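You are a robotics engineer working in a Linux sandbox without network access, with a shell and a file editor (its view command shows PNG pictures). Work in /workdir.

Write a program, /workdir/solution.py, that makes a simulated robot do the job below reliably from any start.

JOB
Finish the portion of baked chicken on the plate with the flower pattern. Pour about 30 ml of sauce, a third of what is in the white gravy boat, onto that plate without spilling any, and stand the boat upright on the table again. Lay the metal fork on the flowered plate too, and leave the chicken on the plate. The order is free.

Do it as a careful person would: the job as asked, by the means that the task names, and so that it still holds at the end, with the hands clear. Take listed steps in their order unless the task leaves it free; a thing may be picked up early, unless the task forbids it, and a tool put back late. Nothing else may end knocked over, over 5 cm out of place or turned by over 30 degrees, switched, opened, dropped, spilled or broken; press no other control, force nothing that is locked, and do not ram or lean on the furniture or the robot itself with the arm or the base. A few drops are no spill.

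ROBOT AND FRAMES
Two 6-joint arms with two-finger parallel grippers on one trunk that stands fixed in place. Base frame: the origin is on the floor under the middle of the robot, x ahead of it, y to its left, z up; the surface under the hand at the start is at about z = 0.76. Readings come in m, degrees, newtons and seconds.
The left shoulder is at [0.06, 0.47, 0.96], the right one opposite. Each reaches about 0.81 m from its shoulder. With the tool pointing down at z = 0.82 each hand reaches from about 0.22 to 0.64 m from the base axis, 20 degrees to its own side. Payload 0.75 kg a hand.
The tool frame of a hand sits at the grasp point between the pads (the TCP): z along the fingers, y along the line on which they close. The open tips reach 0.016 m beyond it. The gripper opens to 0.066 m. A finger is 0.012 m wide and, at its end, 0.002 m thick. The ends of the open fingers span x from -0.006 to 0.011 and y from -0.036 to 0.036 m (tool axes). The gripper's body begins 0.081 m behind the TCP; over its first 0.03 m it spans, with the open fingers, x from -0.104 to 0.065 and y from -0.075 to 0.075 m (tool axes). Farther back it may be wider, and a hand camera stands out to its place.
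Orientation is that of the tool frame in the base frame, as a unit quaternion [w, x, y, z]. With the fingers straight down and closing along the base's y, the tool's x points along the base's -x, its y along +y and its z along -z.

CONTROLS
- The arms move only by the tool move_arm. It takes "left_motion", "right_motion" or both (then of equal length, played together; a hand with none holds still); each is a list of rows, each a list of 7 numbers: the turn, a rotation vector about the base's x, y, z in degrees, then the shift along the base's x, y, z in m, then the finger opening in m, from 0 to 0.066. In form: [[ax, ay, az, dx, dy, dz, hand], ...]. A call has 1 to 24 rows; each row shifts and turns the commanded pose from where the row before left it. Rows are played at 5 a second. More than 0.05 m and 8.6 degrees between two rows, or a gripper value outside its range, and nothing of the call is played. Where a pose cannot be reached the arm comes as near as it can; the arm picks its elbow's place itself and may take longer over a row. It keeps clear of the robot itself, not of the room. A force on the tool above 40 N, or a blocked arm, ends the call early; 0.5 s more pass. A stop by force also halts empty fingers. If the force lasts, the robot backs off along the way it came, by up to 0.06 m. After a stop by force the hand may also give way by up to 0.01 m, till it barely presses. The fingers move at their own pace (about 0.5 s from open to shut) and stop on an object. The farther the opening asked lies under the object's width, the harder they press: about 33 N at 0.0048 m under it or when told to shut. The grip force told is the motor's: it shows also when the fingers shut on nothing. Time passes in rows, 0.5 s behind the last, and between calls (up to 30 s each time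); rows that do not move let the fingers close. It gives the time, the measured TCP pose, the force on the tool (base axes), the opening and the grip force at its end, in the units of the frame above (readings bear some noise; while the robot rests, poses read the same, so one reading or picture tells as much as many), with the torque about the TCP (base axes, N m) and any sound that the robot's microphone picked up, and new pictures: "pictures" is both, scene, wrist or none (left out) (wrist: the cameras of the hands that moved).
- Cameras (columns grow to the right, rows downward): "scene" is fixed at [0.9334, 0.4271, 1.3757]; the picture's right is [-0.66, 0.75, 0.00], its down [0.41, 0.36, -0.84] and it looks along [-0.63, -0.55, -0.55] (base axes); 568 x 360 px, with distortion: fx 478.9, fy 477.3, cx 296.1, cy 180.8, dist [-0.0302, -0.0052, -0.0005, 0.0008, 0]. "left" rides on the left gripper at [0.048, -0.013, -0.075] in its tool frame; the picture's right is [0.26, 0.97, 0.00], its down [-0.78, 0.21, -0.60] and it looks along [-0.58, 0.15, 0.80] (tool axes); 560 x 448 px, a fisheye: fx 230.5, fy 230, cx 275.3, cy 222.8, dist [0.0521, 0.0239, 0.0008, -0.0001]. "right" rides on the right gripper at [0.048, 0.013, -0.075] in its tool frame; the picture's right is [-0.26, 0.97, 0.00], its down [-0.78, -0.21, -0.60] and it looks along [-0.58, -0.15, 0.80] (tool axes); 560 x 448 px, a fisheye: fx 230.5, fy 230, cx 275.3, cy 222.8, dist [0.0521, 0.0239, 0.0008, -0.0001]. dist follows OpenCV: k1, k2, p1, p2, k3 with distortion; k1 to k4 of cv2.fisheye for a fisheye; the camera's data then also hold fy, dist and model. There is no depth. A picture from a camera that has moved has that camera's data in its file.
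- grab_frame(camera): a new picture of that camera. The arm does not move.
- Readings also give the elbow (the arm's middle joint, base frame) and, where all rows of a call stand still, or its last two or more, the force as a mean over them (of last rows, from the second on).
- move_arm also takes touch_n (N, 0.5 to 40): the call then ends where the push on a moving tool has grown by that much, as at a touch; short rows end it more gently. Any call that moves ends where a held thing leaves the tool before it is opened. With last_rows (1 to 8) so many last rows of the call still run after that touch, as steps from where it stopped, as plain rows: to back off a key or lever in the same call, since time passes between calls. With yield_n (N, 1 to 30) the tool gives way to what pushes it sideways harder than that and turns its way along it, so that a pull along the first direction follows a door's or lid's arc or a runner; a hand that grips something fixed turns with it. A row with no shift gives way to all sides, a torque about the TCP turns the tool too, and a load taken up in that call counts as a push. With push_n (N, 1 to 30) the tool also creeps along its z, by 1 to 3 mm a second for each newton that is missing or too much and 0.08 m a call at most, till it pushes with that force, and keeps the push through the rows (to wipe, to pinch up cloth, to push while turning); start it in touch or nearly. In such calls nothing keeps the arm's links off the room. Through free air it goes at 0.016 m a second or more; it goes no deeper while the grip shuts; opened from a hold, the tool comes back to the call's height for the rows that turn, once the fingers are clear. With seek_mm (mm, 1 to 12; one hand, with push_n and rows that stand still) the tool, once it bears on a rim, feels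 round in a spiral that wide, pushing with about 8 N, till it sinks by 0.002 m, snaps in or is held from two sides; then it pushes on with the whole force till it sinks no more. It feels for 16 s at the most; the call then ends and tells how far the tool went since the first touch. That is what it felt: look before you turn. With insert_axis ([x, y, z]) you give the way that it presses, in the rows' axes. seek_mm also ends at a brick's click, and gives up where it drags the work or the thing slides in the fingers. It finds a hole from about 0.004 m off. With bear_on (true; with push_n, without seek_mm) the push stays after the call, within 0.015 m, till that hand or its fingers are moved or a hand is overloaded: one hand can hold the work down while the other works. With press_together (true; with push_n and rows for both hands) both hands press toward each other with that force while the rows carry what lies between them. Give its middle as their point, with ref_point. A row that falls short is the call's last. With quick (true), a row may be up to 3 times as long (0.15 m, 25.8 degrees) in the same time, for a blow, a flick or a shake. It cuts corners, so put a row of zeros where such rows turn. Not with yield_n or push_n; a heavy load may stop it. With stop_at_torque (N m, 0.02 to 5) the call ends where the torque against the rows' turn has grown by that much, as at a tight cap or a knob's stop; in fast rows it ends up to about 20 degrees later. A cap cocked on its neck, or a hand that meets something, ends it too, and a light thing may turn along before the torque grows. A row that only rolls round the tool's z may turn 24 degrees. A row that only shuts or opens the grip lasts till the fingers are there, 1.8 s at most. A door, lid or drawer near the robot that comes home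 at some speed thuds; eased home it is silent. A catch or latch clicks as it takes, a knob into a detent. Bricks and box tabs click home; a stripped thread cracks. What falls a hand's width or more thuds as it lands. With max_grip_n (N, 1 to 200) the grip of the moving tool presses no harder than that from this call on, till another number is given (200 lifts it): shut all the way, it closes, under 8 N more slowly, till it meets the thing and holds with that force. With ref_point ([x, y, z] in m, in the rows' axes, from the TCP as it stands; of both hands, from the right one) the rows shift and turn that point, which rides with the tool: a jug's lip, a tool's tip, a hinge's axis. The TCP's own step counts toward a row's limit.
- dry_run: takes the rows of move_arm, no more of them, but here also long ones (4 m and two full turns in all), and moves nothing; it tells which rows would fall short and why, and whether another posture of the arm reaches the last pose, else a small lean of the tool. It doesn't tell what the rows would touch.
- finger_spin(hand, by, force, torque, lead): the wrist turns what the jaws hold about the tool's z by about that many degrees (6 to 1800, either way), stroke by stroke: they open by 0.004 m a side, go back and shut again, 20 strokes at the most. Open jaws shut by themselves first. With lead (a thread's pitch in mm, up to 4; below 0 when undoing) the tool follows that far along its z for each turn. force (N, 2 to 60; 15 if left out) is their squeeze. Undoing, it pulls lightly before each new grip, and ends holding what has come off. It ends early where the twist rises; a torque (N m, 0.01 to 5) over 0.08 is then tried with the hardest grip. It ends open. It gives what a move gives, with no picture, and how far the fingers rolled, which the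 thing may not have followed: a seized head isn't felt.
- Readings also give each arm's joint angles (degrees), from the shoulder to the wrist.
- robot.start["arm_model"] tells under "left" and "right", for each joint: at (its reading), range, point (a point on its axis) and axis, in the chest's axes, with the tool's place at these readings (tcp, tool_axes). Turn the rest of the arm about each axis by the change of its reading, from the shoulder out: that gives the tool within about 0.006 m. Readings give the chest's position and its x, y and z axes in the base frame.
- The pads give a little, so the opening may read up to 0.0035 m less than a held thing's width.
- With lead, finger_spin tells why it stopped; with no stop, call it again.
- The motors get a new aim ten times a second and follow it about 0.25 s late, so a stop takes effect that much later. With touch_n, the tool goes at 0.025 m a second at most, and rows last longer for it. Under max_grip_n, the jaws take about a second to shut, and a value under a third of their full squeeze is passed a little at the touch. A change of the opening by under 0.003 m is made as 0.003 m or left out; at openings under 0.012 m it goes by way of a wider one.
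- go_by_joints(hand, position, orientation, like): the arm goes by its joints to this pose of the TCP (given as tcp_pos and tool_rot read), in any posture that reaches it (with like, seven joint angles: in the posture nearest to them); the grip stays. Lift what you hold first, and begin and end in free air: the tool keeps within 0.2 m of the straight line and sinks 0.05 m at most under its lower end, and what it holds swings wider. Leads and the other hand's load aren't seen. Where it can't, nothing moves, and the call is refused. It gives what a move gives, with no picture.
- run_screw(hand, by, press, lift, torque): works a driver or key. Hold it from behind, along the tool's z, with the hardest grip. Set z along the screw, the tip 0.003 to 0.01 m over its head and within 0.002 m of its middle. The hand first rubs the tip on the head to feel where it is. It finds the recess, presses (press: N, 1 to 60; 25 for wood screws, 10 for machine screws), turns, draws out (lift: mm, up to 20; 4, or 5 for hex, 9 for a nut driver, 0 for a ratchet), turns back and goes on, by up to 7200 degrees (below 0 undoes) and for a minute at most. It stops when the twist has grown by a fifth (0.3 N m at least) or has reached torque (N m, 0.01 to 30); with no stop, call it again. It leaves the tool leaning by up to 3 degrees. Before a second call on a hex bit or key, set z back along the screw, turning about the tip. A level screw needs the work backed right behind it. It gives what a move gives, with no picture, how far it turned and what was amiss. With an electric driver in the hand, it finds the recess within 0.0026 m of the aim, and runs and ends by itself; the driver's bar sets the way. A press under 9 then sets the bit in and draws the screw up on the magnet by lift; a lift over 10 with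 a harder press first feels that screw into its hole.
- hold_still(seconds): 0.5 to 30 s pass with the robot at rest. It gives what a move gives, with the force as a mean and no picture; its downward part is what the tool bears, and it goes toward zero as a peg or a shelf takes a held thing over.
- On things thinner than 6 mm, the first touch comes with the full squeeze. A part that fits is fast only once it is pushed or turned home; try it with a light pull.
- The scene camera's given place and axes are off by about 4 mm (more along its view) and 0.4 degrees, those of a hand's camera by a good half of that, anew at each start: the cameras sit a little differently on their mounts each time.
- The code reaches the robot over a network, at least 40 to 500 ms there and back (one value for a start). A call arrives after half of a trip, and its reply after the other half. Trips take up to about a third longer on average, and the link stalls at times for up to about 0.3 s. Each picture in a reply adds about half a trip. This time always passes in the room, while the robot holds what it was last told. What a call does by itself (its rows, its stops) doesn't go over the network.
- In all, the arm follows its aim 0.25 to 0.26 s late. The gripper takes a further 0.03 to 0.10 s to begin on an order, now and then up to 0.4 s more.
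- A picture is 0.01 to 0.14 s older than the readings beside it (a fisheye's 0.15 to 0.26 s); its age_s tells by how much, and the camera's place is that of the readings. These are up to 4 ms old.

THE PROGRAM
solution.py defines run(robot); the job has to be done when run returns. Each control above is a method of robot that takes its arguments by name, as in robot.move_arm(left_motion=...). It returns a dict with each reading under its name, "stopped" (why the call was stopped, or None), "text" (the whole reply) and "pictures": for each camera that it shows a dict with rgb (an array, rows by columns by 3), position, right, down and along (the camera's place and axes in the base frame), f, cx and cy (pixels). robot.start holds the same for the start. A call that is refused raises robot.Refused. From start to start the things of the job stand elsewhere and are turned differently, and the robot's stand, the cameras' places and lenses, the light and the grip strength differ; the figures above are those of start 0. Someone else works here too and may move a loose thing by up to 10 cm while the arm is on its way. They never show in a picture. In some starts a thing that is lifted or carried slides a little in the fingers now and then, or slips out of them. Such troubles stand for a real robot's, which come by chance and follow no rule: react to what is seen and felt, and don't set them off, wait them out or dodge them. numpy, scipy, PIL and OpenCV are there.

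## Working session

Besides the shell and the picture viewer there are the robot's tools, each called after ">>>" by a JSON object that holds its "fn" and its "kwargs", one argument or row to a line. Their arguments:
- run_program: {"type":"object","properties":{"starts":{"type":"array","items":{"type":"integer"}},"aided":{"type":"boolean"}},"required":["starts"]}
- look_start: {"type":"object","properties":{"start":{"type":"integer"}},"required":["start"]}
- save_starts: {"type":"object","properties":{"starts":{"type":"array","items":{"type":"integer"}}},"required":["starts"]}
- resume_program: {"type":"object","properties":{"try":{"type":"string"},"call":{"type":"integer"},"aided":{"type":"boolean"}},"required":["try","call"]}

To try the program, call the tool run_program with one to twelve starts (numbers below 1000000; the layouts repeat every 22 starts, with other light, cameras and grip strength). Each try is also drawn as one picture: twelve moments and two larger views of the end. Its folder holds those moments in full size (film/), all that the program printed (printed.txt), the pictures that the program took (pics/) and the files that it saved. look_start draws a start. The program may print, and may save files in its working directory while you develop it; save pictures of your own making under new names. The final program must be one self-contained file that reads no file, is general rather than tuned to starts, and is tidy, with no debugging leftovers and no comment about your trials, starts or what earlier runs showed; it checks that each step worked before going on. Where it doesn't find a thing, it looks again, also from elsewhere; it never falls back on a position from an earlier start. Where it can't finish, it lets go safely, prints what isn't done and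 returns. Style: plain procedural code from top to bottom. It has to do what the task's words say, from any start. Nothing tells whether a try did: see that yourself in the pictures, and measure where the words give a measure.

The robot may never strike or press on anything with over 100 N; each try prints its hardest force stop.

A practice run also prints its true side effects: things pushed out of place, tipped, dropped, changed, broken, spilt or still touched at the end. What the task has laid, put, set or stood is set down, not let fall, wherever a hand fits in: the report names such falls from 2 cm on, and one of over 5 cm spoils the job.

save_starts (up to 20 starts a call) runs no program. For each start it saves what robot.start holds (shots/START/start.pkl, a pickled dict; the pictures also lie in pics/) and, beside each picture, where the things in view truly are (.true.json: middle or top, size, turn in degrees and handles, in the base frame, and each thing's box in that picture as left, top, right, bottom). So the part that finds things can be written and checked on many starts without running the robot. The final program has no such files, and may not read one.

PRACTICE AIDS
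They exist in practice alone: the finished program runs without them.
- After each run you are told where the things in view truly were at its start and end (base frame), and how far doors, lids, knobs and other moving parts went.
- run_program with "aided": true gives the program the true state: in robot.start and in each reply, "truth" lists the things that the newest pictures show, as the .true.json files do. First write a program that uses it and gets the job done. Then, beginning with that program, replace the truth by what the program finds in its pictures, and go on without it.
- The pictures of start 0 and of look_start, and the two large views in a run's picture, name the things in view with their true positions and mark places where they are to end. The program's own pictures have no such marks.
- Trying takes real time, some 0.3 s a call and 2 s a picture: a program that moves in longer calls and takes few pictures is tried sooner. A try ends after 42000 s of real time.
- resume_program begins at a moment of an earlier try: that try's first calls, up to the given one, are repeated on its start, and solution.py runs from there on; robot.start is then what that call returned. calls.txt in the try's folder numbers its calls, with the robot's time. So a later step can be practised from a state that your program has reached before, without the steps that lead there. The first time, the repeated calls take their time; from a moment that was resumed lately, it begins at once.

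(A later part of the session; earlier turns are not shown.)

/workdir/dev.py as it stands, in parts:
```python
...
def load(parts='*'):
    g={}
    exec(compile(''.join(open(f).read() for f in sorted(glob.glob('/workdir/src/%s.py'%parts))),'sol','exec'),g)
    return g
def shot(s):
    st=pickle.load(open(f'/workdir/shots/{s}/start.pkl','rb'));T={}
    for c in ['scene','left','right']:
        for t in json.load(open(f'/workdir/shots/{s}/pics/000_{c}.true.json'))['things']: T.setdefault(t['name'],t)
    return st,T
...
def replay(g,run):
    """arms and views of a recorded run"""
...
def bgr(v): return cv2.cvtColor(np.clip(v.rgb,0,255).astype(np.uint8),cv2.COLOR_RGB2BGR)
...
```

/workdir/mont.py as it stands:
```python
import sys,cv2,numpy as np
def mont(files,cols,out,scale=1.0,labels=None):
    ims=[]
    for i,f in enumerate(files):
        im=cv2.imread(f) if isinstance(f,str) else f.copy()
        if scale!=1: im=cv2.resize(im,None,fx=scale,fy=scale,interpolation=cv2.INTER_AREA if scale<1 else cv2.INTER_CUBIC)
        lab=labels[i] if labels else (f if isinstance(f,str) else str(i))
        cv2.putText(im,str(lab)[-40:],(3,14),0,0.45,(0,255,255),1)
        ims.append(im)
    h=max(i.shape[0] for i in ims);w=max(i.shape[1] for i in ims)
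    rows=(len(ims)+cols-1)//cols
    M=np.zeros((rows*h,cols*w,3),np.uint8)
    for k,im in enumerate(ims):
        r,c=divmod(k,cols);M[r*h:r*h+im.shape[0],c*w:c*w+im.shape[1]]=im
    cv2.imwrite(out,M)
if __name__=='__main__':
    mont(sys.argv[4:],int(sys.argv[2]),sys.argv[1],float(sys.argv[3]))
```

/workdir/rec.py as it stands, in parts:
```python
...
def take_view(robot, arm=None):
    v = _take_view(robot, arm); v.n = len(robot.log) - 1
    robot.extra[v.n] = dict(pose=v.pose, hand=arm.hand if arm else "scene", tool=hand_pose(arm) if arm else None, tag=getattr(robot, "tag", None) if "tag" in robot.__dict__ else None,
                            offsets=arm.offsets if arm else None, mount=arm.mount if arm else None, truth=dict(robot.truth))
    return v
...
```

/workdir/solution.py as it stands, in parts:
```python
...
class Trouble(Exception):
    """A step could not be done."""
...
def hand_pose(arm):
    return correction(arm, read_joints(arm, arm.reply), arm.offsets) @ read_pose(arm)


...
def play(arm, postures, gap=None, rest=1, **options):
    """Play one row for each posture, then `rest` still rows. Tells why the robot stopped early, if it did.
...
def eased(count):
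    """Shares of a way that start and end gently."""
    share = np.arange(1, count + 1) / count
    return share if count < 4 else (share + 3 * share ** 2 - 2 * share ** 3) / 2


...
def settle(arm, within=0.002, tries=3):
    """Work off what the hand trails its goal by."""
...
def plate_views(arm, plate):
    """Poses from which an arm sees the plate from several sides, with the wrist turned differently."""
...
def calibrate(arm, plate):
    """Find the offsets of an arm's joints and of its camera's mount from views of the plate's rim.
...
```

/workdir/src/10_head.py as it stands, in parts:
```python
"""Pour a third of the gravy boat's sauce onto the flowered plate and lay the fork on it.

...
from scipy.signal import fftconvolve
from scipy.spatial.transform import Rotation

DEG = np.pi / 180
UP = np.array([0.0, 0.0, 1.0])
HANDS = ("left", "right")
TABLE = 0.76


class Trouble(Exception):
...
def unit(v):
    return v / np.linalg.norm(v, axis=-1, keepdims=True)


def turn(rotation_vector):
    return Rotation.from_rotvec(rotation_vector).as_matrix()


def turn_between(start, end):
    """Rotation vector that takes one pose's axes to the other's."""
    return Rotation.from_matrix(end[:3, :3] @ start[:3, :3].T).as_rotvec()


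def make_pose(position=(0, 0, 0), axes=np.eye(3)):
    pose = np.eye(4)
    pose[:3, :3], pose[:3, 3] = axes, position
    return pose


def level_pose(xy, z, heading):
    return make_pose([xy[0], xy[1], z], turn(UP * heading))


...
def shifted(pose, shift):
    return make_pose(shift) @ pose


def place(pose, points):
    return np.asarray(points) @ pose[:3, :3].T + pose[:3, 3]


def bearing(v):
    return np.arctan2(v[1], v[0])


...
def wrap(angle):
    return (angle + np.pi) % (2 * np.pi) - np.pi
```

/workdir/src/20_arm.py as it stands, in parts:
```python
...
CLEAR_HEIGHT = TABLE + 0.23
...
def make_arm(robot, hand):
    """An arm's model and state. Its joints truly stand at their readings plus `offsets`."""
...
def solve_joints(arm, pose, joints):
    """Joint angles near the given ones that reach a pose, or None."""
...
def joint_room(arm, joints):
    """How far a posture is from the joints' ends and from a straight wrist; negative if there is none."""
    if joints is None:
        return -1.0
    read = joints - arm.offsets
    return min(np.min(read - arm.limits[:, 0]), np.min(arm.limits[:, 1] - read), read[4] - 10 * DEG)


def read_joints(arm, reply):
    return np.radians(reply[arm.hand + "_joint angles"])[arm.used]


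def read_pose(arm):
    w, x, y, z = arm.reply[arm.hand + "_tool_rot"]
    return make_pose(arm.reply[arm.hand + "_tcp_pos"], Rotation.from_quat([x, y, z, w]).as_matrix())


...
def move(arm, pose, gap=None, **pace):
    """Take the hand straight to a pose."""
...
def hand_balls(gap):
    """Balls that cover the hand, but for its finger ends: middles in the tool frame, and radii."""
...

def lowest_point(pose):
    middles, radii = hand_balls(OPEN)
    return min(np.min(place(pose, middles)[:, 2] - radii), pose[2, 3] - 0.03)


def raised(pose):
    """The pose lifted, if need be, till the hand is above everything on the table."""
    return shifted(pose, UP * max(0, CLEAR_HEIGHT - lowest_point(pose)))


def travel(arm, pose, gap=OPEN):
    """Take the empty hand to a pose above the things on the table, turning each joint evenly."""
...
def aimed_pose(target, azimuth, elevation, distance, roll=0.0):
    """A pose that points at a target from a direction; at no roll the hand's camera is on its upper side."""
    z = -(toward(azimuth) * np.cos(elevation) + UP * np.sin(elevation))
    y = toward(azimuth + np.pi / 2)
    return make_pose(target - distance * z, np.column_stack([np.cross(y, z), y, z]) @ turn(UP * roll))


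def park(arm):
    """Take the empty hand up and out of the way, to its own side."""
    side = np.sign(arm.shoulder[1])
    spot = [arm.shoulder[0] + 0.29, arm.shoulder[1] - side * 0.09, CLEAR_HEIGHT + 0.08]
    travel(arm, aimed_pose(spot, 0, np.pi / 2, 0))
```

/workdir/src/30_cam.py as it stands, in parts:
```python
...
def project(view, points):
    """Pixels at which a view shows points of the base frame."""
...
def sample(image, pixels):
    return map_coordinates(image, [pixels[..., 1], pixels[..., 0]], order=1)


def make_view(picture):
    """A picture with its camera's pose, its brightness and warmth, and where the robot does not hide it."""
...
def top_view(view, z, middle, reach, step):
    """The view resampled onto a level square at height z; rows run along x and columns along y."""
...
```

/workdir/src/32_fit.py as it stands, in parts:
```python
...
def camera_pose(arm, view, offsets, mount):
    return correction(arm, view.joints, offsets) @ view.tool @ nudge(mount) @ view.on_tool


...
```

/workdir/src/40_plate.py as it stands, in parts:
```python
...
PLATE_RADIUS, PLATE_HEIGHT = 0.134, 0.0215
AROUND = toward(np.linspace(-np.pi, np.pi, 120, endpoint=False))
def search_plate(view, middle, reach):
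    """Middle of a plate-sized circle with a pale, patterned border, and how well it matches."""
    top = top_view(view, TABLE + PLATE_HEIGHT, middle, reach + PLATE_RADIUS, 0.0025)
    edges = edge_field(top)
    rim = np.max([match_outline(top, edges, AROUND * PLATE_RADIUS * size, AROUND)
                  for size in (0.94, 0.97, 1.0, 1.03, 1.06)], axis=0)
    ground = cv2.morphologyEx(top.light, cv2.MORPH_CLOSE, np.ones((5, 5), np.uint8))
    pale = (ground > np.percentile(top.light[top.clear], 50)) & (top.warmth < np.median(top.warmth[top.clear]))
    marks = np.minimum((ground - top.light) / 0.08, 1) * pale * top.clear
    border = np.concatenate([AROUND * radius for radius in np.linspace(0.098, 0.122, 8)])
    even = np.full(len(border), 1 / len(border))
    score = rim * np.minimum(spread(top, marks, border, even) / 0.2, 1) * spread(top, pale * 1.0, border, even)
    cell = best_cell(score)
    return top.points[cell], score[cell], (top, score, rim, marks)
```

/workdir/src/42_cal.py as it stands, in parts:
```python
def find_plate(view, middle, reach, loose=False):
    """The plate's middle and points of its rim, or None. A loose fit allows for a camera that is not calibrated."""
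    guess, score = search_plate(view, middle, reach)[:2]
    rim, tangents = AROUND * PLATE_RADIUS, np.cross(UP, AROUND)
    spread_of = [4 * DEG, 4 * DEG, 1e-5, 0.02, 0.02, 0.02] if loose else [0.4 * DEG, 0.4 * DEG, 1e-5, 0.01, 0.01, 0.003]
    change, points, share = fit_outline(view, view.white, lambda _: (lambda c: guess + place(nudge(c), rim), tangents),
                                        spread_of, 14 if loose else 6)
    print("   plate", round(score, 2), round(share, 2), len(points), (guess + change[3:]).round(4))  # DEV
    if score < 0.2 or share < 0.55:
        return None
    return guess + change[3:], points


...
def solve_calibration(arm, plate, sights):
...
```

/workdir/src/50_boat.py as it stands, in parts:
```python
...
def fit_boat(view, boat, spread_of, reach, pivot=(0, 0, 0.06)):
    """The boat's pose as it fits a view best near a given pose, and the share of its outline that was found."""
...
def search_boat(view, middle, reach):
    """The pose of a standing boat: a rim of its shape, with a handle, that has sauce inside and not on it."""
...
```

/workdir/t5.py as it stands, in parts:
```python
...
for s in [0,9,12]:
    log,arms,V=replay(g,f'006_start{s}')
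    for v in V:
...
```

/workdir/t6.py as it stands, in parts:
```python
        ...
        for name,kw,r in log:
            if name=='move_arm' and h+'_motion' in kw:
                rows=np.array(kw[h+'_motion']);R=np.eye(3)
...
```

```bash
cd /workdir; cat > t7.py <<'E'
from dev import *
import sys
g=load();globals().update(g)
for s in sys.argv[1:]:
    log,arms,V=replay(g,s)
    for hi,(h,a) in enumerate(arms.items()):
        a.reply=log[0][2];aim=read_pose(a);R0=aim.copy();print(s,h)
        for name,kw,r in log:
            if name=='move_arm' and h+'_motion' in kw:
                for row in kw[h+'_motion']:
                    aim=make_pose(aim[:3,3]+row[3:6],turn(np.array(row[:3])*DEG)@aim[:3,:3])
                a.reply=r;now=read_pose(a);e=turn_between(now,aim)/DEG
                if len(kw[h+'_motion'])>2:print('tot',(turn_between(R0,aim)/DEG).round(0),'err base',e.round(1),'tool',(e@now[:3,:3]).round(1),'pos',((aim-now)[:3,3]*1000).round(1),'g in tool',(-now[2,:3]).round(2),(read_joints(a,r)/DEG).round(0),'short' in r['text'])
E
python3 t7.py 006_start9 | cut -c1-250
```

```text
006_start9 left
tot [-0. -0.  0.] err base [ 0.1 -0.5 -0. ] tool [-0.1 -0.5  0. ] pos [-1.8  2.1  0.3] g in tool [-0.01  0.    1.  ] [ 17. -10.  99.   0.  91.  17.] False
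tot [-19. -10.  51.] err base [-1.   0.1 -0.2] tool [ 0.5  0.8 -0.1] pos [ 0.7 -2.1  2.4] g in tool [0.01 0.33 0.94] [39. 34. 50. -1. 77. 90.] False
tot [ -0. -30.   1.] err base [-0.2 -0.3  0.1] tool [ 0.2 -0.3 -0.2] pos [-1.7  1.3  6.6] g in tool [ 0.49 -0.    0.87] [ 56.  34.  54. -26.  77.  60.] False
tot [-21. -25. -77.] err base [ 0.3 -1.2  0.4] tool [-1.3  0.   0.3] pos [-0.1  0.4  1.8] g in tool [0.5  0.02 0.87] [ 21.  34.  53.  26.  79. -60.] False
tot [  18.  -39. -124.] err base [-1.4 -3.   0. ] tool [-3.2  0.7  0.4] pos [-2.4  0.  12.9] g in tool [ 0.01 -0.53  0.85] [ 38.   9.  94.   1.  45. -91.] False
tot [-16. -13.  -6.] err base [-0.5 -0.8  0.4] tool [ 0.4 -1.  -0.3] pos [ 0.1  1.3 10.9] g in tool [0.21 0.25 0.94] [33.  6. 95.  8. 61. 23.] False
tot [-12.  11.  81.] err base [-2.  -1.1  0.3] tool [1.5 1.8 0.1] pos [ 1.3 -0.4 10.2] g in tool [-0.24 -0.    0.97] [ 30.   6.  95.  13.  75. 108.] False
tot [-20.  21.  78.] err base [-1.1  0.7 -0.2] tool [-0.5  1.2 -0.1] pos [ 0.7  0.4 -5.1] g in tool [-0.44  0.03  0.9 ] [ 12.   4. 118.  31.  60.  75.] False
tot [-21.  23.  78.] err base [-1.   0.7 -0.8] tool [-0.8  1.1  0.4] pos [-0.7 -1.8 -5.5] g in tool [-0.47  0.03  0.88] [ 16.  13. 121.  38.  48.  69.] False
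tot [-20.  21.  79.] err base [-1.4 -1.2 -0.1] tool [1.2 1.1 0.7] pos [ 2.5 -0.8  9.2] g in tool [-0.44 -0.01  0.9 ] [ 17.   0. 106.  27.  73.  89.] False
tot [ 4.  1. -7.] err base [ 0.2 -1.5 -0.4] tool [-0.4 -1.5  0.2] pos [ 0.5 -0.1  6.2] g in tool [-0.06 -0.06  1.  ] [ 17. -10. 100.  -3.  94.  10.] False
006_start9 right
tot [ 1. -0. -0.] err base [-0.3 -0.9  0.1] tool [ 0.3 -0.9 -0.1] pos [-1.5 -0.7 -1.9] g in tool [-0.02 -0.01  1.  ] [ 17. -10.  99.   1.  92.  17.] False
tot [ -7. -25. 117.] err base [ 0.7 -2.3  0.3] tool [ 2.3  0.3 -0.6] pos [ 0.2  3.  -0.3] g in tool [0.09 0.33 0.94] [ 41.  38.  39.   1.  83. -77.] False
tot [-11. -29. 132.] err base [ 1.1 -2.3 -0. ] tool [ 2.5  0.8 -0.3] pos [-0.1  4.4  0.5] g in tool [0.01 0.38 0.92] [ 44.  46.  30.   1.  82. -90.] False
tot [ 27. -28.  82.] err base [ 0.8 -3.  -1. ] tool [ 2.9 -1.1 -0.8] pos [-1.6  0.4 20.4] g in tool [ 0.56 -0.05  0.83] [ 25.  51.  27.  31.  87. -58.] False
tot [  2. -35.   4.] err base [ 2.1 -1.  -0.4] tool [-1.4 -1.2  1.5] pos [-1.7  0.4 22.2] g in tool [0.56 0.04 0.83] [ 64.  48.  34. -30.  82.  58.] False
tot [ 34. -14. -44.] err base [ 1.9 -0.7 -0. ] tool [-1.8  0.7  0.5] pos [-0.1 -1.4 14.8] g in tool [ 0.01 -0.55  0.84] [45. 21. 78. -1. 48. 91.] False
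tot [ 1. -0. -0.] err base [-0.5 -0.1 -0.1] tool [ 0.5 -0.1  0.1] pos [ 1.7  1.3 -2.6] g in tool [-0.   -0.01  1.  ] [44. 31. 52.  0. 96. 44.] False
tot [ 1. -0. -0.] err base [-0.7 -1.  -0.1] tool [ 0.7 -1.   0.1] pos [-2.5  0.  -1.9] g in tool [-0.02 -0.01  1.  ] [ 16. -10.  98.   1.  92.  16.] False
```

```bash
cd /workdir
python3 - <<'E'
s=open('src/20_arm.py').read()
s=s.replace('''    """How far a posture is from the joints' ends and from a straight wrist; negative if there is none."""''','''    """How far a posture is from the joints' ends and from a straight elbow or wrist; negative if there is none."""''')
s=s.replace('''    return min(np.min(read - arm.limits[:, 0]), np.min(arm.limits[:, 1] - read), read[4] - 10 * DEG)''','''    return min(np.min(read - arm.limits[:, 0]), np.min(arm.limits[:, 1] - read), read[2] - 24 * DEG, read[4] - 10 * DEG)''')
s=s.replace('''def lowest_point(pose):''','''def hand_clearance(pose, gap, posts):
    """The least distance of the hand from upright posts, each given by its x, y, radius and height."""
    middles, radii = hand_balls(gap)
    middles, posts = place(pose, middles)[:, None], np.reshape(posts, (-1, 4))
    beside = np.linalg.norm(middles[..., :2] - posts[:, :2], axis=2) - posts[:, 2]
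    above = middles[..., 2] - TABLE - posts[:, 3]
    return np.min(np.hypot(np.maximum(beside, 0), np.maximum(above, 0)) - radii[:, None], initial=0.1)


def lowest_point(pose):''')
open('src/20_arm.py','w').write(s)
s=open('src/10_head.py').read()
s=s.replace("from scipy.spatial.transform","from scipy.spatial import KDTree\nfrom scipy.spatial.transform")
open('src/10_head.py','w').write(s)
s=open('src/40_plate.py').read()
s=s.replace("score[cell], (top, score, rim, marks)","score[cell]")
s+='''def find_chicken(view, plate):
    """The points of the plate's top that the chicken covers, measured from the plate's middle."""
    top = top_view(view, plate[2] + 0.005, plate, PLATE_RADIUS, 0.004)
    on_plate = np.linalg.norm(top.points - plate, axis=2) < PLATE_RADIUS - 0.008
    warm = on_plate & (top.warmth > np.percentile(top.warmth[on_plate], 30) + 0.45)
    warm = cv2.morphologyEx(warm.astype(np.uint8), cv2.MORPH_CLOSE, np.ones((5, 5), np.uint8))
    warm = cv2.morphologyEx(warm, cv2.MORPH_OPEN, np.ones((3, 3), np.uint8))
    return (top.points - plate)[warm > 0, :2]


def find_mill(views):
    """The pepper mill, the one tall thing on the table, as a list of posts that is empty if it is not seen."""
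    shaft = (AROUND[::20] * 0.018 + np.linspace(0.015, 0.165, 6)[:, None, None] * UP).reshape(-1, 3)
    browns = []
    for view in views:
        red, green, blue = np.moveaxis(cv2.GaussianBlur(view.rgb, (0, 0), 1) + 4, 2, 0)
        browns.append(((red > 1.5 * green) & (green > blue)) - 0.4 * view.clear)
    spot = np.array([0.55, 0, TABLE])
    for reach, step in ((0.5, 0.012), (0.015, 0.003)):
        ticks = np.arange(-reach, reach + step / 2, step)
        spots = spot + np.stack(np.meshgrid(ticks, ticks, [0]), -1).reshape(-1, 3)
        score = np.mean([sample(brown, project(view, spots[:, None] + shaft)).mean(1)
                         for view, brown in zip(views, browns)], axis=0)
        spot = spots[np.argmax(score)]
    print("   mill", round(score.max(), 2), spot.round(3))  # DEV
    return [[spot[0], spot[1], 0.028, 0.18]] if score.max() > 0.1 else []


'''
open('src/40_plate.py','w').write(s)
s=open('src/42_cal.py').read()
s=s.replace("search_plate(view, middle, reach)[:2]","search_plate(view, middle, reach)")
open('src/42_cal.py','w').write(s)
E
cat > t8.py <<'E'
from dev import *
g=load();globals().update(g)
ims=[]
for s in [0,9,12]:
    log,arms,V=replay(g,f'006_start{s}')
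    print(s,V[-1].truth['pepper mill']['centre'])
    for h,a in arms.items():
        S=[];W=[v for v in V if v.tag=='cal' and v.hand==h]
        for v in W:
            pl=np.array(v.truth['flowered plate']['centre']);r=find_plate(v,pl,.08,True)
            S.append((v,unit(place(np.linalg.inv(v.pose),r[1]))))
        a.aim=read_pose(a);pl=solve_calibration(a,pl,S)
        for v in W:v.pose=camera_pose(a,v,a.offsets,a.mount)
        t=time.time();find_mill(W);print(time.time()-t)
        C=[find_chicken(v,pl) for v in W]
        im=np.zeros((300,300,3),np.uint8);cv2.circle(im,(150,150),134,(255,255,255))
        for c,col in zip(C,[(255,255,255),(255,0,0),(0,255,0),(0,0,255)]):
            cv2.polylines(im,[cv2.convexHull((150-c[:,::-1]*1000).astype(np.int32))],True,col)
        for p in (150-C[0][:,::-1]*1000).astype(int):im[p[1],p[0]]=255
        ims.append(im)
    find_mill([v for v in V if v.tag=='fork']);find_mill([v for v in V if v.hand=='scene'])
mont(ims,6,'v/a.png')
E
python3 t8.py | grep -v " plate\| cal"
```

```text
0 [0.41, -0.245, 0.85]
   mill 0.2 [ 0.407 -0.242  0.76 ]
0.11635446548461914
   mill 0.16 [ 0.425 -0.278  0.76 ]
0.0969240665435791
   mill 0.17 [ 0.41  -0.254  0.76 ]
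   mill 0.53 [ 0.422 -0.236  0.76 ]
9 [0.46, -0.195, 0.85]
   mill 0.14 [ 0.464 -0.218  0.76 ]
0.07964944839477539
   mill 0.06 [ 0.497 -0.29   0.76 ]
0.08227705955505371
   mill 0.03 [0.377 0.244 0.76 ]
   mill 0.0 [ 0.14  -0.509  0.76 ]
12 [0.41, -0.195, 0.85]
   mill 0.16 [ 0.407 -0.191  0.76 ]
0.07882499694824219
   mill 0.11 [ 0.425 -0.236  0.76 ]
0.0774540901184082
   mill 0.12 [ 0.437 -0.236  0.76 ]
   mill 0.29 [ 0.404 -0.197  0.76 ]
```

View /workdir/v/a.png

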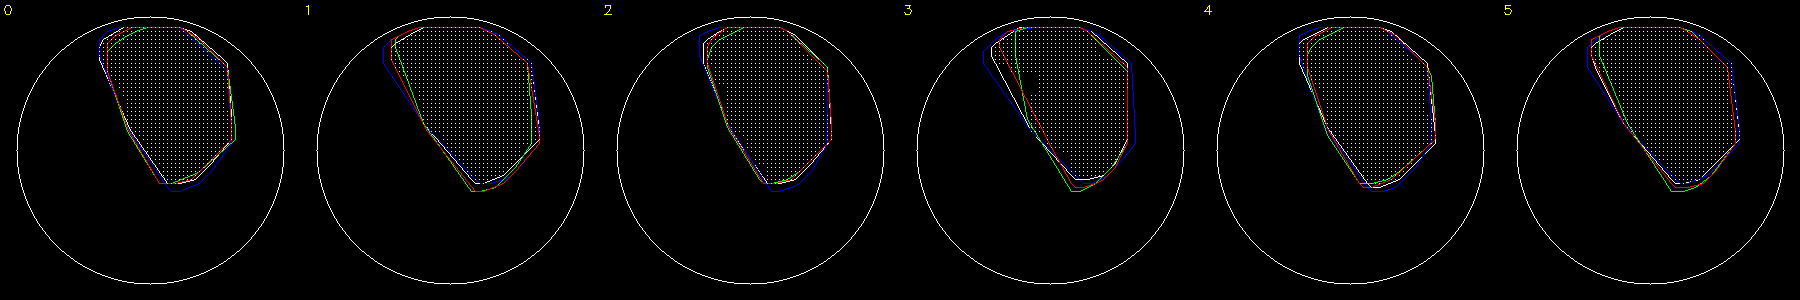

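```bash
cd /workdir; cat > t9.py <<'E'
from dev import *
g=load();globals().update(g)
ims=[];o=[]
for s in range(40):
    st,T=shot(s);m=np.array(T['pepper mill']['centre']);row=[]
    for c in['scene','right']:
        v=make_view(st['pictures'][c]);px=project(v,m+np.linspace(-.05,.05,7)[:,None]*UP)
        col=np.median([sample(v.rgb[...,k],px) for k in range(3)],1);row+=[col.round(),np.log((col[0]+4)/(col[1]+4)).round(2)]
        if s<16:
            u=project(v,m).astype(int);P=cv2.copyMakeBorder(bgr(v),80,80,80,80,0);ims.append(P[u[1]:u[1]+160,u[0]+20:u[0]+140] if 0<=u[0]<560 and 0<=u[1]<360 else np.zeros((160,120,3),np.uint8))
    if s%2==0:print(s,*row)
mont(ims,16,'v/a.png')
E
python3 t9.py
```

```text
0 [80. 45. 24.] 0.53 [78. 55. 37.] 0.33
2 [85. 46. 24.] 0.58 [50. 36. 25.] 0.3
4 [74. 43. 24.] 0.5 [60. 43. 30.] 0.31
6 [91. 55. 31.] 0.47 [96. 65. 42.] 0.36
8 [66. 36. 21.] 0.56 [71. 48. 32.] 0.35
10 [86. 50. 28.] 0.51 [87. 71. 52.] 0.19
12 [64. 40. 25.] 0.44 [71. 46. 32.] 0.4
14 [70. 41. 21.] 0.5 [57. 36. 22.] 0.42
16 [84. 47. 25.] 0.55 [116.  80.  56.] 0.37
18 [82. 48. 24.] 0.5 [227. 206. 186.] 0.1
20 [80. 49. 26.] 0.47 [71. 52. 38.] 0.3
22 [70. 40. 21.] 0.51 [32. 29. 23.] 0.11
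24 [104.  63.  35.] 0.48 [39. 35. 29.] 0.09
26 [93. 58. 35.] 0.45 [75. 63. 51.] 0.17
28 [99. 54. 27.] 0.58 [102.  63.  38.] 0.46
30 [76. 45. 25.] 0.48 [66. 48. 35.] 0.28
32 [88. 51. 28.] 0.52 [75. 55. 40.] 0.28
34 [85. 49. 26.] 0.52 [93. 62. 42.] 0.39
36 [75. 46. 25.] 0.47 [87. 55. 34.] 0.42
38 [95. 54. 32.] 0.53 [216. 207. 201.] 0.04
```

View /workdir/v/a.png

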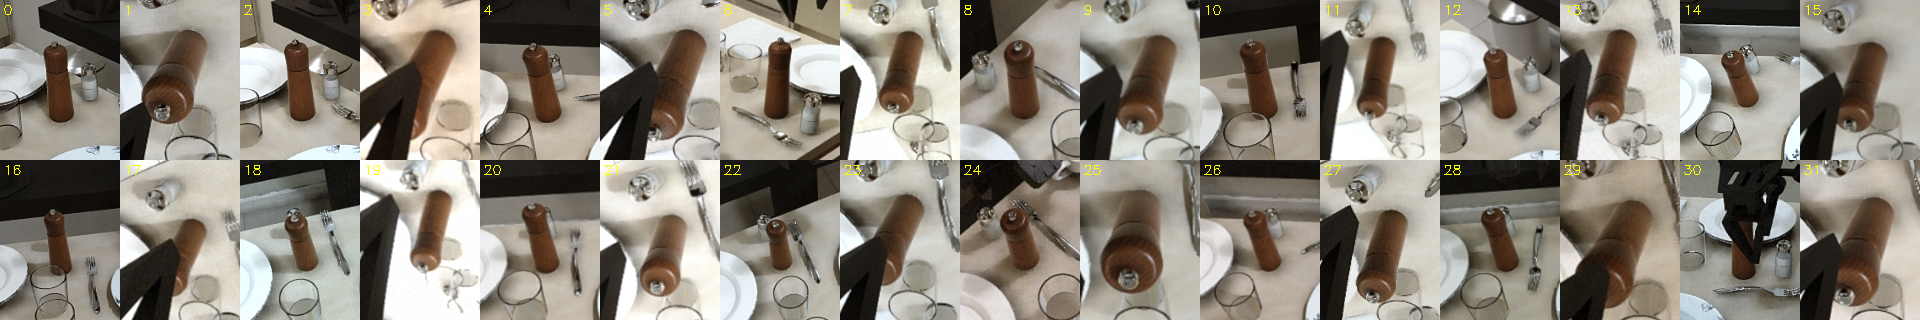

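```bash
cd /workdir; python3 - <<'E'
s=open('src/40_plate.py').read()
a=s.index("def find_mill");
s=s[:a]+'''def find_mill(views):
    """The pepper mill, the one tall thing on the table, as a list of posts that is empty if it is not seen."""
    shaft = (AROUND[::15] * 0.022 + np.linspace(0.005, 0.165, 8)[:, None, None] * UP).reshape(-1, 3)
    browns = []
    for view in views:
        red, green, blue = np.moveaxis(cv2.GaussianBlur(view.rgb, (0, 0), 1) + 4, 2, 0)
        brown = np.clip((red / green - 1.15) / 0.2, 0, 1) * (blue < green) * (blue > 0.35 * green)
        browns.append((brown - 0.4) * view.clear)
    spot = np.r_[WORK_MIDDLE, TABLE]
    for reach, step in ((0.5, 0.012), (0.015, 0.003)):
        ticks = np.arange(-reach, reach + step / 2, step)
        spots = spot + np.stack(np.meshgrid(ticks, ticks, [0]), -1).reshape(-1, 3)
        score = np.sum([sample(brown, project(view, spots[:, None] + shaft)).mean(1)
                        for view, brown in zip(views, browns)], axis=0)
        spot = spots[np.argmax(score)]
    print("   mill", round(score.max(), 2), spot.round(3))  # DEV
    return [[spot[0], spot[1], 0.026, 0.18]] if score.max() > 0.25 else []


'''
open('src/40_plate.py','w').write(s)
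s=open('src/10_head.py').read()
s=s.replace("TABLE = 0.76\n","TABLE = 0.76\nWORK_MIDDLE = np.array([0.5, 0.0])\n")
open('src/10_head.py','w').write(s)
s=open('src/20_arm.py').read()
a=s.index("def park")
s=s[:a]+'''def park(arm):
    """Take the empty hand up and out of the way to its own side, from where its camera watches the table."""
    move(arm, raised(arm.goal))
    spot = np.array([arm.shoulder[0] + 0.31, arm.shoulder[1] * 0.8, CLEAR_HEIGHT + 0.08])
    travel(arm, aimed_pose(spot, bearing(spot[:2] - WORK_MIDDLE), 55 * DEG, 0, np.pi))


def strain(arm, poses, gap, posts):
    """A cost for taking the hand through poses that grows near the arm's limits and near posts."""
    joints, room = None, np.inf
    for pose in poses:
        before, joints = joints, solve_joints(arm, pose, arm.home if joints is None else joints)
        room = min(room, joint_room(arm, joints))
        if room < 3 * DEG or (before is not None and np.abs(joints - before).max() > 2):
            return np.inf
    clearance = min(hand_clearance(pose, gap, posts) for pose in poses)
    if clearance < 0.004:
        return np.inf
    return (max(0, 20 * DEG - room) / (8 * DEG)) ** 2 + (max(0, 0.03 - clearance) / 0.01) ** 2


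def cheapest(options, extra_cost):
    """Of options given with a first cost, the one whose sum with an extra cost is least; and that sum."""
    best, least = None, np.inf
    for cost, option in sorted(options, key=lambda entry: entry[0]):
        if cost < least:
            cost += extra_cost(option)
            if cost < least:
                best, least = option, cost
    return best, least


'''
open('src/20_arm.py','w').write(s)
E
cat > src/60_pour.py <<'E'
# ---------------------------------------------------------------- pouring
# A stance of the carried boat is the x and y of its lip, its heading and its tilt.

BOAT_GRIP = aimed_pose([-0.08, 0, 0.045], np.pi, 60 * DEG, 0)
BOAT_GAP = 0.044
CARRY_TILT = 24 * DEG


def stance_of(boat):
    return np.r_[place(boat, BOAT_LIP)[:2], bearing(boat[:, 0]), -np.arcsin(boat[2, 0])]


def boat_at(dish, stance):
    """The boat's pose in a stance, as low as keeps it clear of the plate and the chicken."""
    axes = turn(UP * stance[2]) @ turn([0, stance[3], 0])
    pose = make_pose([stance[0], stance[1], 0] - axes @ BOAT_LIP, axes)
    points = place(pose, BOAT_OUTSIDE)
    floor = TABLE + np.clip(0.066 - 2 * chicken_distance(dish, points), PLATE_HEIGHT + 0.009, 0.06)
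    return shifted(pose, UP * np.max(floor - points[:, 2]))


def boat_way(dish, start, end, shares):
    return [boat_at(dish, start + share * (end - start)) for share in shares]


def plan_pour(arm, boat, dish, posts):
    """The stance in which an arm can best begin to pour on the free part of the plate, and its cost."""
    rest, options = stance_of(boat), []
    for spot in dish.middle[:2] + np.concatenate([AROUND[::6, :2] * radius for radius in (0.02, 0.035, 0.05, 0.065)]):
        free, radius = chicken_distance(dish, spot), np.linalg.norm(spot - dish.middle[:2])
        if free > 0.022:
            cost = (max(0, 0.04 - free) / 0.01) ** 2 + (radius / 0.035) ** 2
            for swing in np.radians(np.arange(-120, 121, 8)):
                stance = np.r_[spot, rest[2] + swing, CARRY_TILT]
                askew = wrap(stance[2] - bearing(spot - boat[:2, 3]))
                options.append((cost + (askew / (30 * DEG)) ** 2, stance))

    def effort(stance):
        pouring = [boat_at(dish, np.r_[stance[:3], tilt * DEG]) for tilt in (42, 50)]
        poses = [boat] + boat_way(dish, rest, stance, np.linspace(0, 1, 5)) + pouring
        fall = place(pouring[0], BOAT_LIP)[2] - TABLE
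        return strain(arm, [pose @ BOAT_GRIP for pose in poses], 0.01, posts) + (fall / 0.04) ** 2

    if strain(arm, [raised(boat @ BOAT_GRIP), boat @ BOAT_GRIP], BOAT_GAP, posts) == np.inf:
        return None, np.inf
    return cheapest(options, effort)


E
cat >> src/40_plate.py <<'E'
def chicken_distance(dish, points):
    return dish.chicken.query(np.asarray(points)[..., :2] - dish.middle[:2])[0]


E
cat > t10.py <<'E'
from dev import *
g=load();globals().update(g)
log,arms,V=replay(g,'006_start0');v=[v for v in V if v.tag=='cal'][0];r=find_plate(v,[.54,0],.08,True);ch=find_chicken(v,r[0]);pickle.dump(ch,open('chick.pkl','wb'))
for s in range(22):
    st,T=shot(s);robot=SimpleNamespace(start=st);arms={h:make_arm(robot,h) for h in HANDS}
    dish=SimpleNamespace(middle=np.array(T['flowered plate']['centre']),chicken=KDTree(ch));b=T['gravy boat'];B=level_pose(b['centre'],TABLE,(b['yaw']+180)*DEG)
    posts=[[*T['pepper mill']['centre'][:2],.026,.18]];o=''
    for h,a in arms.items():
        t=time.time();stn,c=plan_pour(a,B,dish,posts)
        if stn is None:o+=f' {h} none {time.time()-t:.1f}s';continue
        P=[B]+boat_way(dish,stance_of(B),stn,np.linspace(0,1,5))+[boat_at(dish,np.r_[stn[:3],t*DEG]) for t in (42,50)]
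        Q=[solve_joints(a,p@BOAT_GRIP,a.home) for p in P]
        o+=f' {h} c={c:.1f} spot {((stn[:2]-dish.middle[:2])*1000).round()} hd {wrap(stn[2])/DEG:.0f} lip {place(P[-2],BOAT_LIP)[2]-TABLE:.3f} room {min(joint_room(a,q) for q in Q)/DEG:.0f} q {(Q[-1]/DEG).round()} clr {min(hand_clearance(p@BOAT_GRIP,.01,posts) for p in P):.3f} {time.time()-t:.1f}s'
    print(s,dish.middle[:2],o)
E
python3 t10.py
```

```text
   plate 0.58 0.92 110 [ 0.5505 -0.0064  0.7882]
0 [0.54 0.  ]  left c=5.4 spot [-48.  15.] hd -66 lip 0.055 room 17 q [ 44.  49.  41.  -8. 108. 157.] clr 0.100 1.3s right none 0.0s
1 [0.54 0.05]  left c=5.1 spot [-21.  28.] hd -58 lip 0.055 room 15 q [ 38.  41.  56.  -7. 102. 160.] clr 0.100 1.2s right none 0.0s
2 [0.54 0.05]  left c=5.1 spot [-21.  28.] hd -58 lip 0.055 room 15 q [ 38.  41.  55.  -7. 102. 160.] clr 0.100 1.2s right none 0.0s
3 [0.54 0.1 ]  left c=4.7 spot [-28.  21.] hd -58 lip 0.055 room 17 q [ 35.  34.  69.  -8.  96. 158.] clr 0.100 1.0s right none 0.0s
4 [0.54 0.05]  left none 0.0s right none 5.8s
5 [0.59 0.05]  left c=5.0 spot [-40.  29.] hd -58 lip 0.055 room 18 q [ 36.  49.  42.  -8. 108. 157.] clr 0.100 1.4s right none 0.0s
6 [0.59 0.05]  left c=5.0 spot [-40.  29.] hd -58 lip 0.055 room 18 q [ 36.  49.  42.  -8. 108. 157.] clr 0.100 1.4s right none 0.0s
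7 [0.54 0.  ]  left c=5.4 spot [-48.  15.] hd -66 lip 0.055 room 17 q [ 44.  49.  41.  -8. 108. 157.] clr 0.100 1.4s right none 0.0s
8 [ 0.54 -0.05]  left c=9.5 spot [-53.  38.] hd -58 lip 0.055 room 6 q [ 47.  55.  30.  -4. 115. 168.] clr 0.100 2.7s right none 0.0s
9 [0.59 0.05]  left c=5.0 spot [-48.  15.] hd -58 lip 0.055 room 16 q [ 38.  49.  40.  -7. 109. 159.] clr 0.100 1.3s right none 0.0s
10 [0.54 0.05]  left c=5.1 spot [-21.  28.] hd -58 lip 0.055 room 15 q [ 38.  41.  55.  -7. 102. 160.] clr 0.100 1.2s right none 0.0s
11 [0.54 0.05]  left c=5.1 spot [-21.  28.] hd -58 lip 0.055 room 15 q [ 38.  41.  56.  -7. 102. 160.] clr 0.100 1.3s right none 0.0s
12 [0.54 0.05]  left none 0.0s right none 5.3s
13 [0.59 0.05]  left c=5.0 spot [-48.  15.] hd -58 lip 0.055 room 16 q [ 38.  50.  40.  -7. 109. 159.] clr 0.100 1.3s right none 0.0s
14 [0.54 0.  ]  left c=5.4 spot [-48.  15.] hd -66 lip 0.055 room 17 q [ 44.  49.  41.  -8. 108. 157.] clr 0.100 1.3s right none 0.0s
15 [0.54 0.15]  left c=4.6 spot [-28.  21.] hd -58 lip 0.055 room 22 q [ 30.  28.  78.  -9.  91. 153.] clr 0.100 1.2s right none 0.0s
16 [0.54 0.1 ]  left c=4.7 spot [-28.  21.] hd -58 lip 0.055 room 17 q [ 35.  34.  69.  -8.  96. 158.] clr 0.100 1.1s right none 0.0s
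17 [0.54 0.05]  left c=5.1 spot [-21.  28.] hd -58 lip 0.055 room 15 q [ 38.  41.  55.  -7. 102. 160.] clr 0.100 1.5s right none 0.0s
18 [0.59 0.05]  left c=5.0 spot [-40.  29.] hd -58 lip 0.055 room 18 q [ 36.  48.  42.  -8. 108. 157.] clr 0.100 1.3s right none 0.0s
19 [0.54 0.  ]  left c=5.4 spot [-48.  15.] hd -66 lip 0.055 room 18 q [ 44.  49.  42.  -8. 108. 157.] clr 0.100 1.4s right none 0.0s
20 [0.54 0.  ]  left c=5.4 spot [-48.  15.] hd -66 lip 0.055 room 17 q [ 44.  49.  41.  -8. 108. 157.] clr 0.100 1.4s right none 0.0s
21 [0.54 0.05]  left c=5.1 spot [-21.  28.] hd -58 lip 0.055 room 15 q [ 38.  41.  55.  -7. 102. 160.] clr 0.100 1.3s right none 0.0s
```

```bash
cd /workdir
cat >> src/60_pour.py <<'E'
STANDING = [0.01, 0.01, 0.05, 0.005, 0.005, 0.003]


def take_boat(arm, boat):
    """Come down on the handle, looking again on the way, and grip it. Returns where the boat stands."""
    for height in (0.1, 0.045, 0):
        move(arm, shifted(boat @ BOAT_GRIP, UP * height), BOAT_GAP)
        settle(arm, 0.004)
        seen, share = fit_boat(take_view(arm.robot, arm), boat, STANDING, 12)
        print("   near", round(share, 2), ((seen - boat)[:3, 3] * 1000).round(1), (turn_between(boat, seen) / DEG).round(1))  # DEV
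        if share < 0.6 or np.linalg.norm((seen - boat) @ BOAT_GRIP[:, 3]) > 0.012:
            raise Trouble("the boat is no longer where it was")
        boat = level_pose(seen[:2, 3], seen[2, 3], bearing(seen[:, 0]))
    move(arm, boat @ BOAT_GRIP)
    settle(arm)
    play(arm, [], gap=0.0, rest=3)
    print("   grip", arm.reply[arm.hand + "_finger_gap"], arm.reply[arm.hand + "_grasp_force"])  # DEV
    arm.load = np.linalg.inv(hand_pose(arm)) @ boat
    see_held_boat(arm)
    return boat


def see_held_boat(arm):
    """Measure anew how the boat sits in the fingers. Returns the view and the boat's pose."""
    view, hand = take_view(arm.robot, arm), hand_pose(arm)
    boat, share = fit_boat(view, hand @ arm.load, [0.03, 0.08, 0.03, 0.002, 0.002, 0.002], 16, BOAT_GRIP[:3, 3])
    arm.load = np.linalg.inv(hand) @ boat
    e = np.linalg.inv(BOAT_GRIP @ arm.load)  # DEV
    print("   held", round(share, 2), "slip", (turn_between(e, np.eye(4)) / DEG).round(1), ((e @ BOAT_GRIP - BOAT_GRIP)[:3, 3] * 1000).round(1), "stance", (stance_of(boat) / [1, 1, DEG, DEG]).round(3), "low", round(place(boat, BOAT_OUTSIDE)[:, 2].min() - TABLE, 4), "gap", arm.reply[arm.hand + "_finger_gap"])  # DEV
    return view, boat


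def carry(arm, boats):
    """Take the held boat through poses, five a second."""
    postures = [arm.joints]
    for boat in boats:
        postures.append(solve_joints(arm, boat @ np.linalg.inv(arm.load), postures[-1]))
        if joint_room(arm, postures[-1]) < 0:
            raise Trouble(f"the {arm.hand} arm cannot reach where the boat has to go")
    stopped = play(arm, postures[1:])
    if stopped:
        raise Trouble(f"the {arm.hand} arm was stopped: {stopped}")


def swing_boat(arm, dish, start, end):
    """Carry the boat from one stance to another, gently enough not to slop."""
    seconds = max(np.linalg.norm((end - start)[:2]) / 0.07, np.max(np.abs(end - start)[2:] / np.radians([25, 12])))
    carry(arm, boat_way(dish, start, end, eased(int(5 * seconds) + 1)))


E
cat > exp5.py <<'E'
def run(robot):
    arms = {h: make_arm(robot, h) for h in HANDS}
    for a in arms.values(): park(a)
    plate = find_plate(take_view(robot), [0.55, 0], 0.5)[0]
    robot.tag = 'cal'
    for a in arms.values():
        p = calibrate(a, plate); park(a)
        if a.hand == 'left': plate = p
    robot.tag = 'survey'
    views = [take_view(robot, a) for a in (*arms.values(), None)]
    posts = find_mill(views)
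    boat = search_boat(views[0], WORK_MIDDLE, 0.35)
    L, R = arms['left'], arms['right']
    dish = SimpleNamespace(middle=plate, chicken=KDTree(find_chicken(views[0], plate)))
    robot.tag = 'boat'
    travel(L, raised(boat @ BOAT_GRIP), BOAT_GAP)
    boat = search_boat(take_view(robot, L), boat[:3, 3], 0.15)
    stance, cost = plan_pour(L, boat, dish, posts)
    print(stance, cost)
    lip = np.r_[stance[:2], TABLE + 0.07]
    boat = take_boat(L, boat)
    robot.tag = 'held'
    rest = stance_of(boat)
    for k in range(2):
        move(L, boat_at(dish, rest) @ np.linalg.inv(L.load), speed=0.04); settle(L, 0.004); see_held_boat(L)
    travel(R, raised(aimed_pose(lip, -85 * DEG, 50 * DEG, 0.17, np.pi)))
    now = rest
    for tilt in (10, 20, 28, 33, 37, 39, 41, 43, 45, 47, 49, 33, 20, 10):
        nxt = np.r_[stance[:3], tilt * DEG]
        swing_boat(L, dish, now, nxt); now = nxt; settle(L, 0.003, 1); robot.hold_still(seconds=1.0)
        print('tilt', tilt, L.reply['t'], end='')
        see_held_boat(L); take_view(robot, R)
    park(R)
    swing_boat(L, dish, now, rest); see_held_boat(L)
    move(L, boat @ np.linalg.inv(L.load), speed=0.03); settle(L); see_held_boat(L)
    move(L, shifted(L.goal, -UP * 0.004), speed=0.03); see_held_boat(L)
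    play(L, [], gap=BOAT_GAP, rest=2)
    robot.tag = 'after'
    move(L, shifted(L.goal, UP * 0.1)); search_boat(take_view(robot, L), boat[:3, 3], 0.1)
    move(L, raised(L.goal))
    travel(L, plate_views(L, plate)[0]); take_view(robot, L)
    park(L)
E
cat src/*.py exp5.py rec.py > solution.py; python3 -c "import solution"
```

```text
(no output)
```

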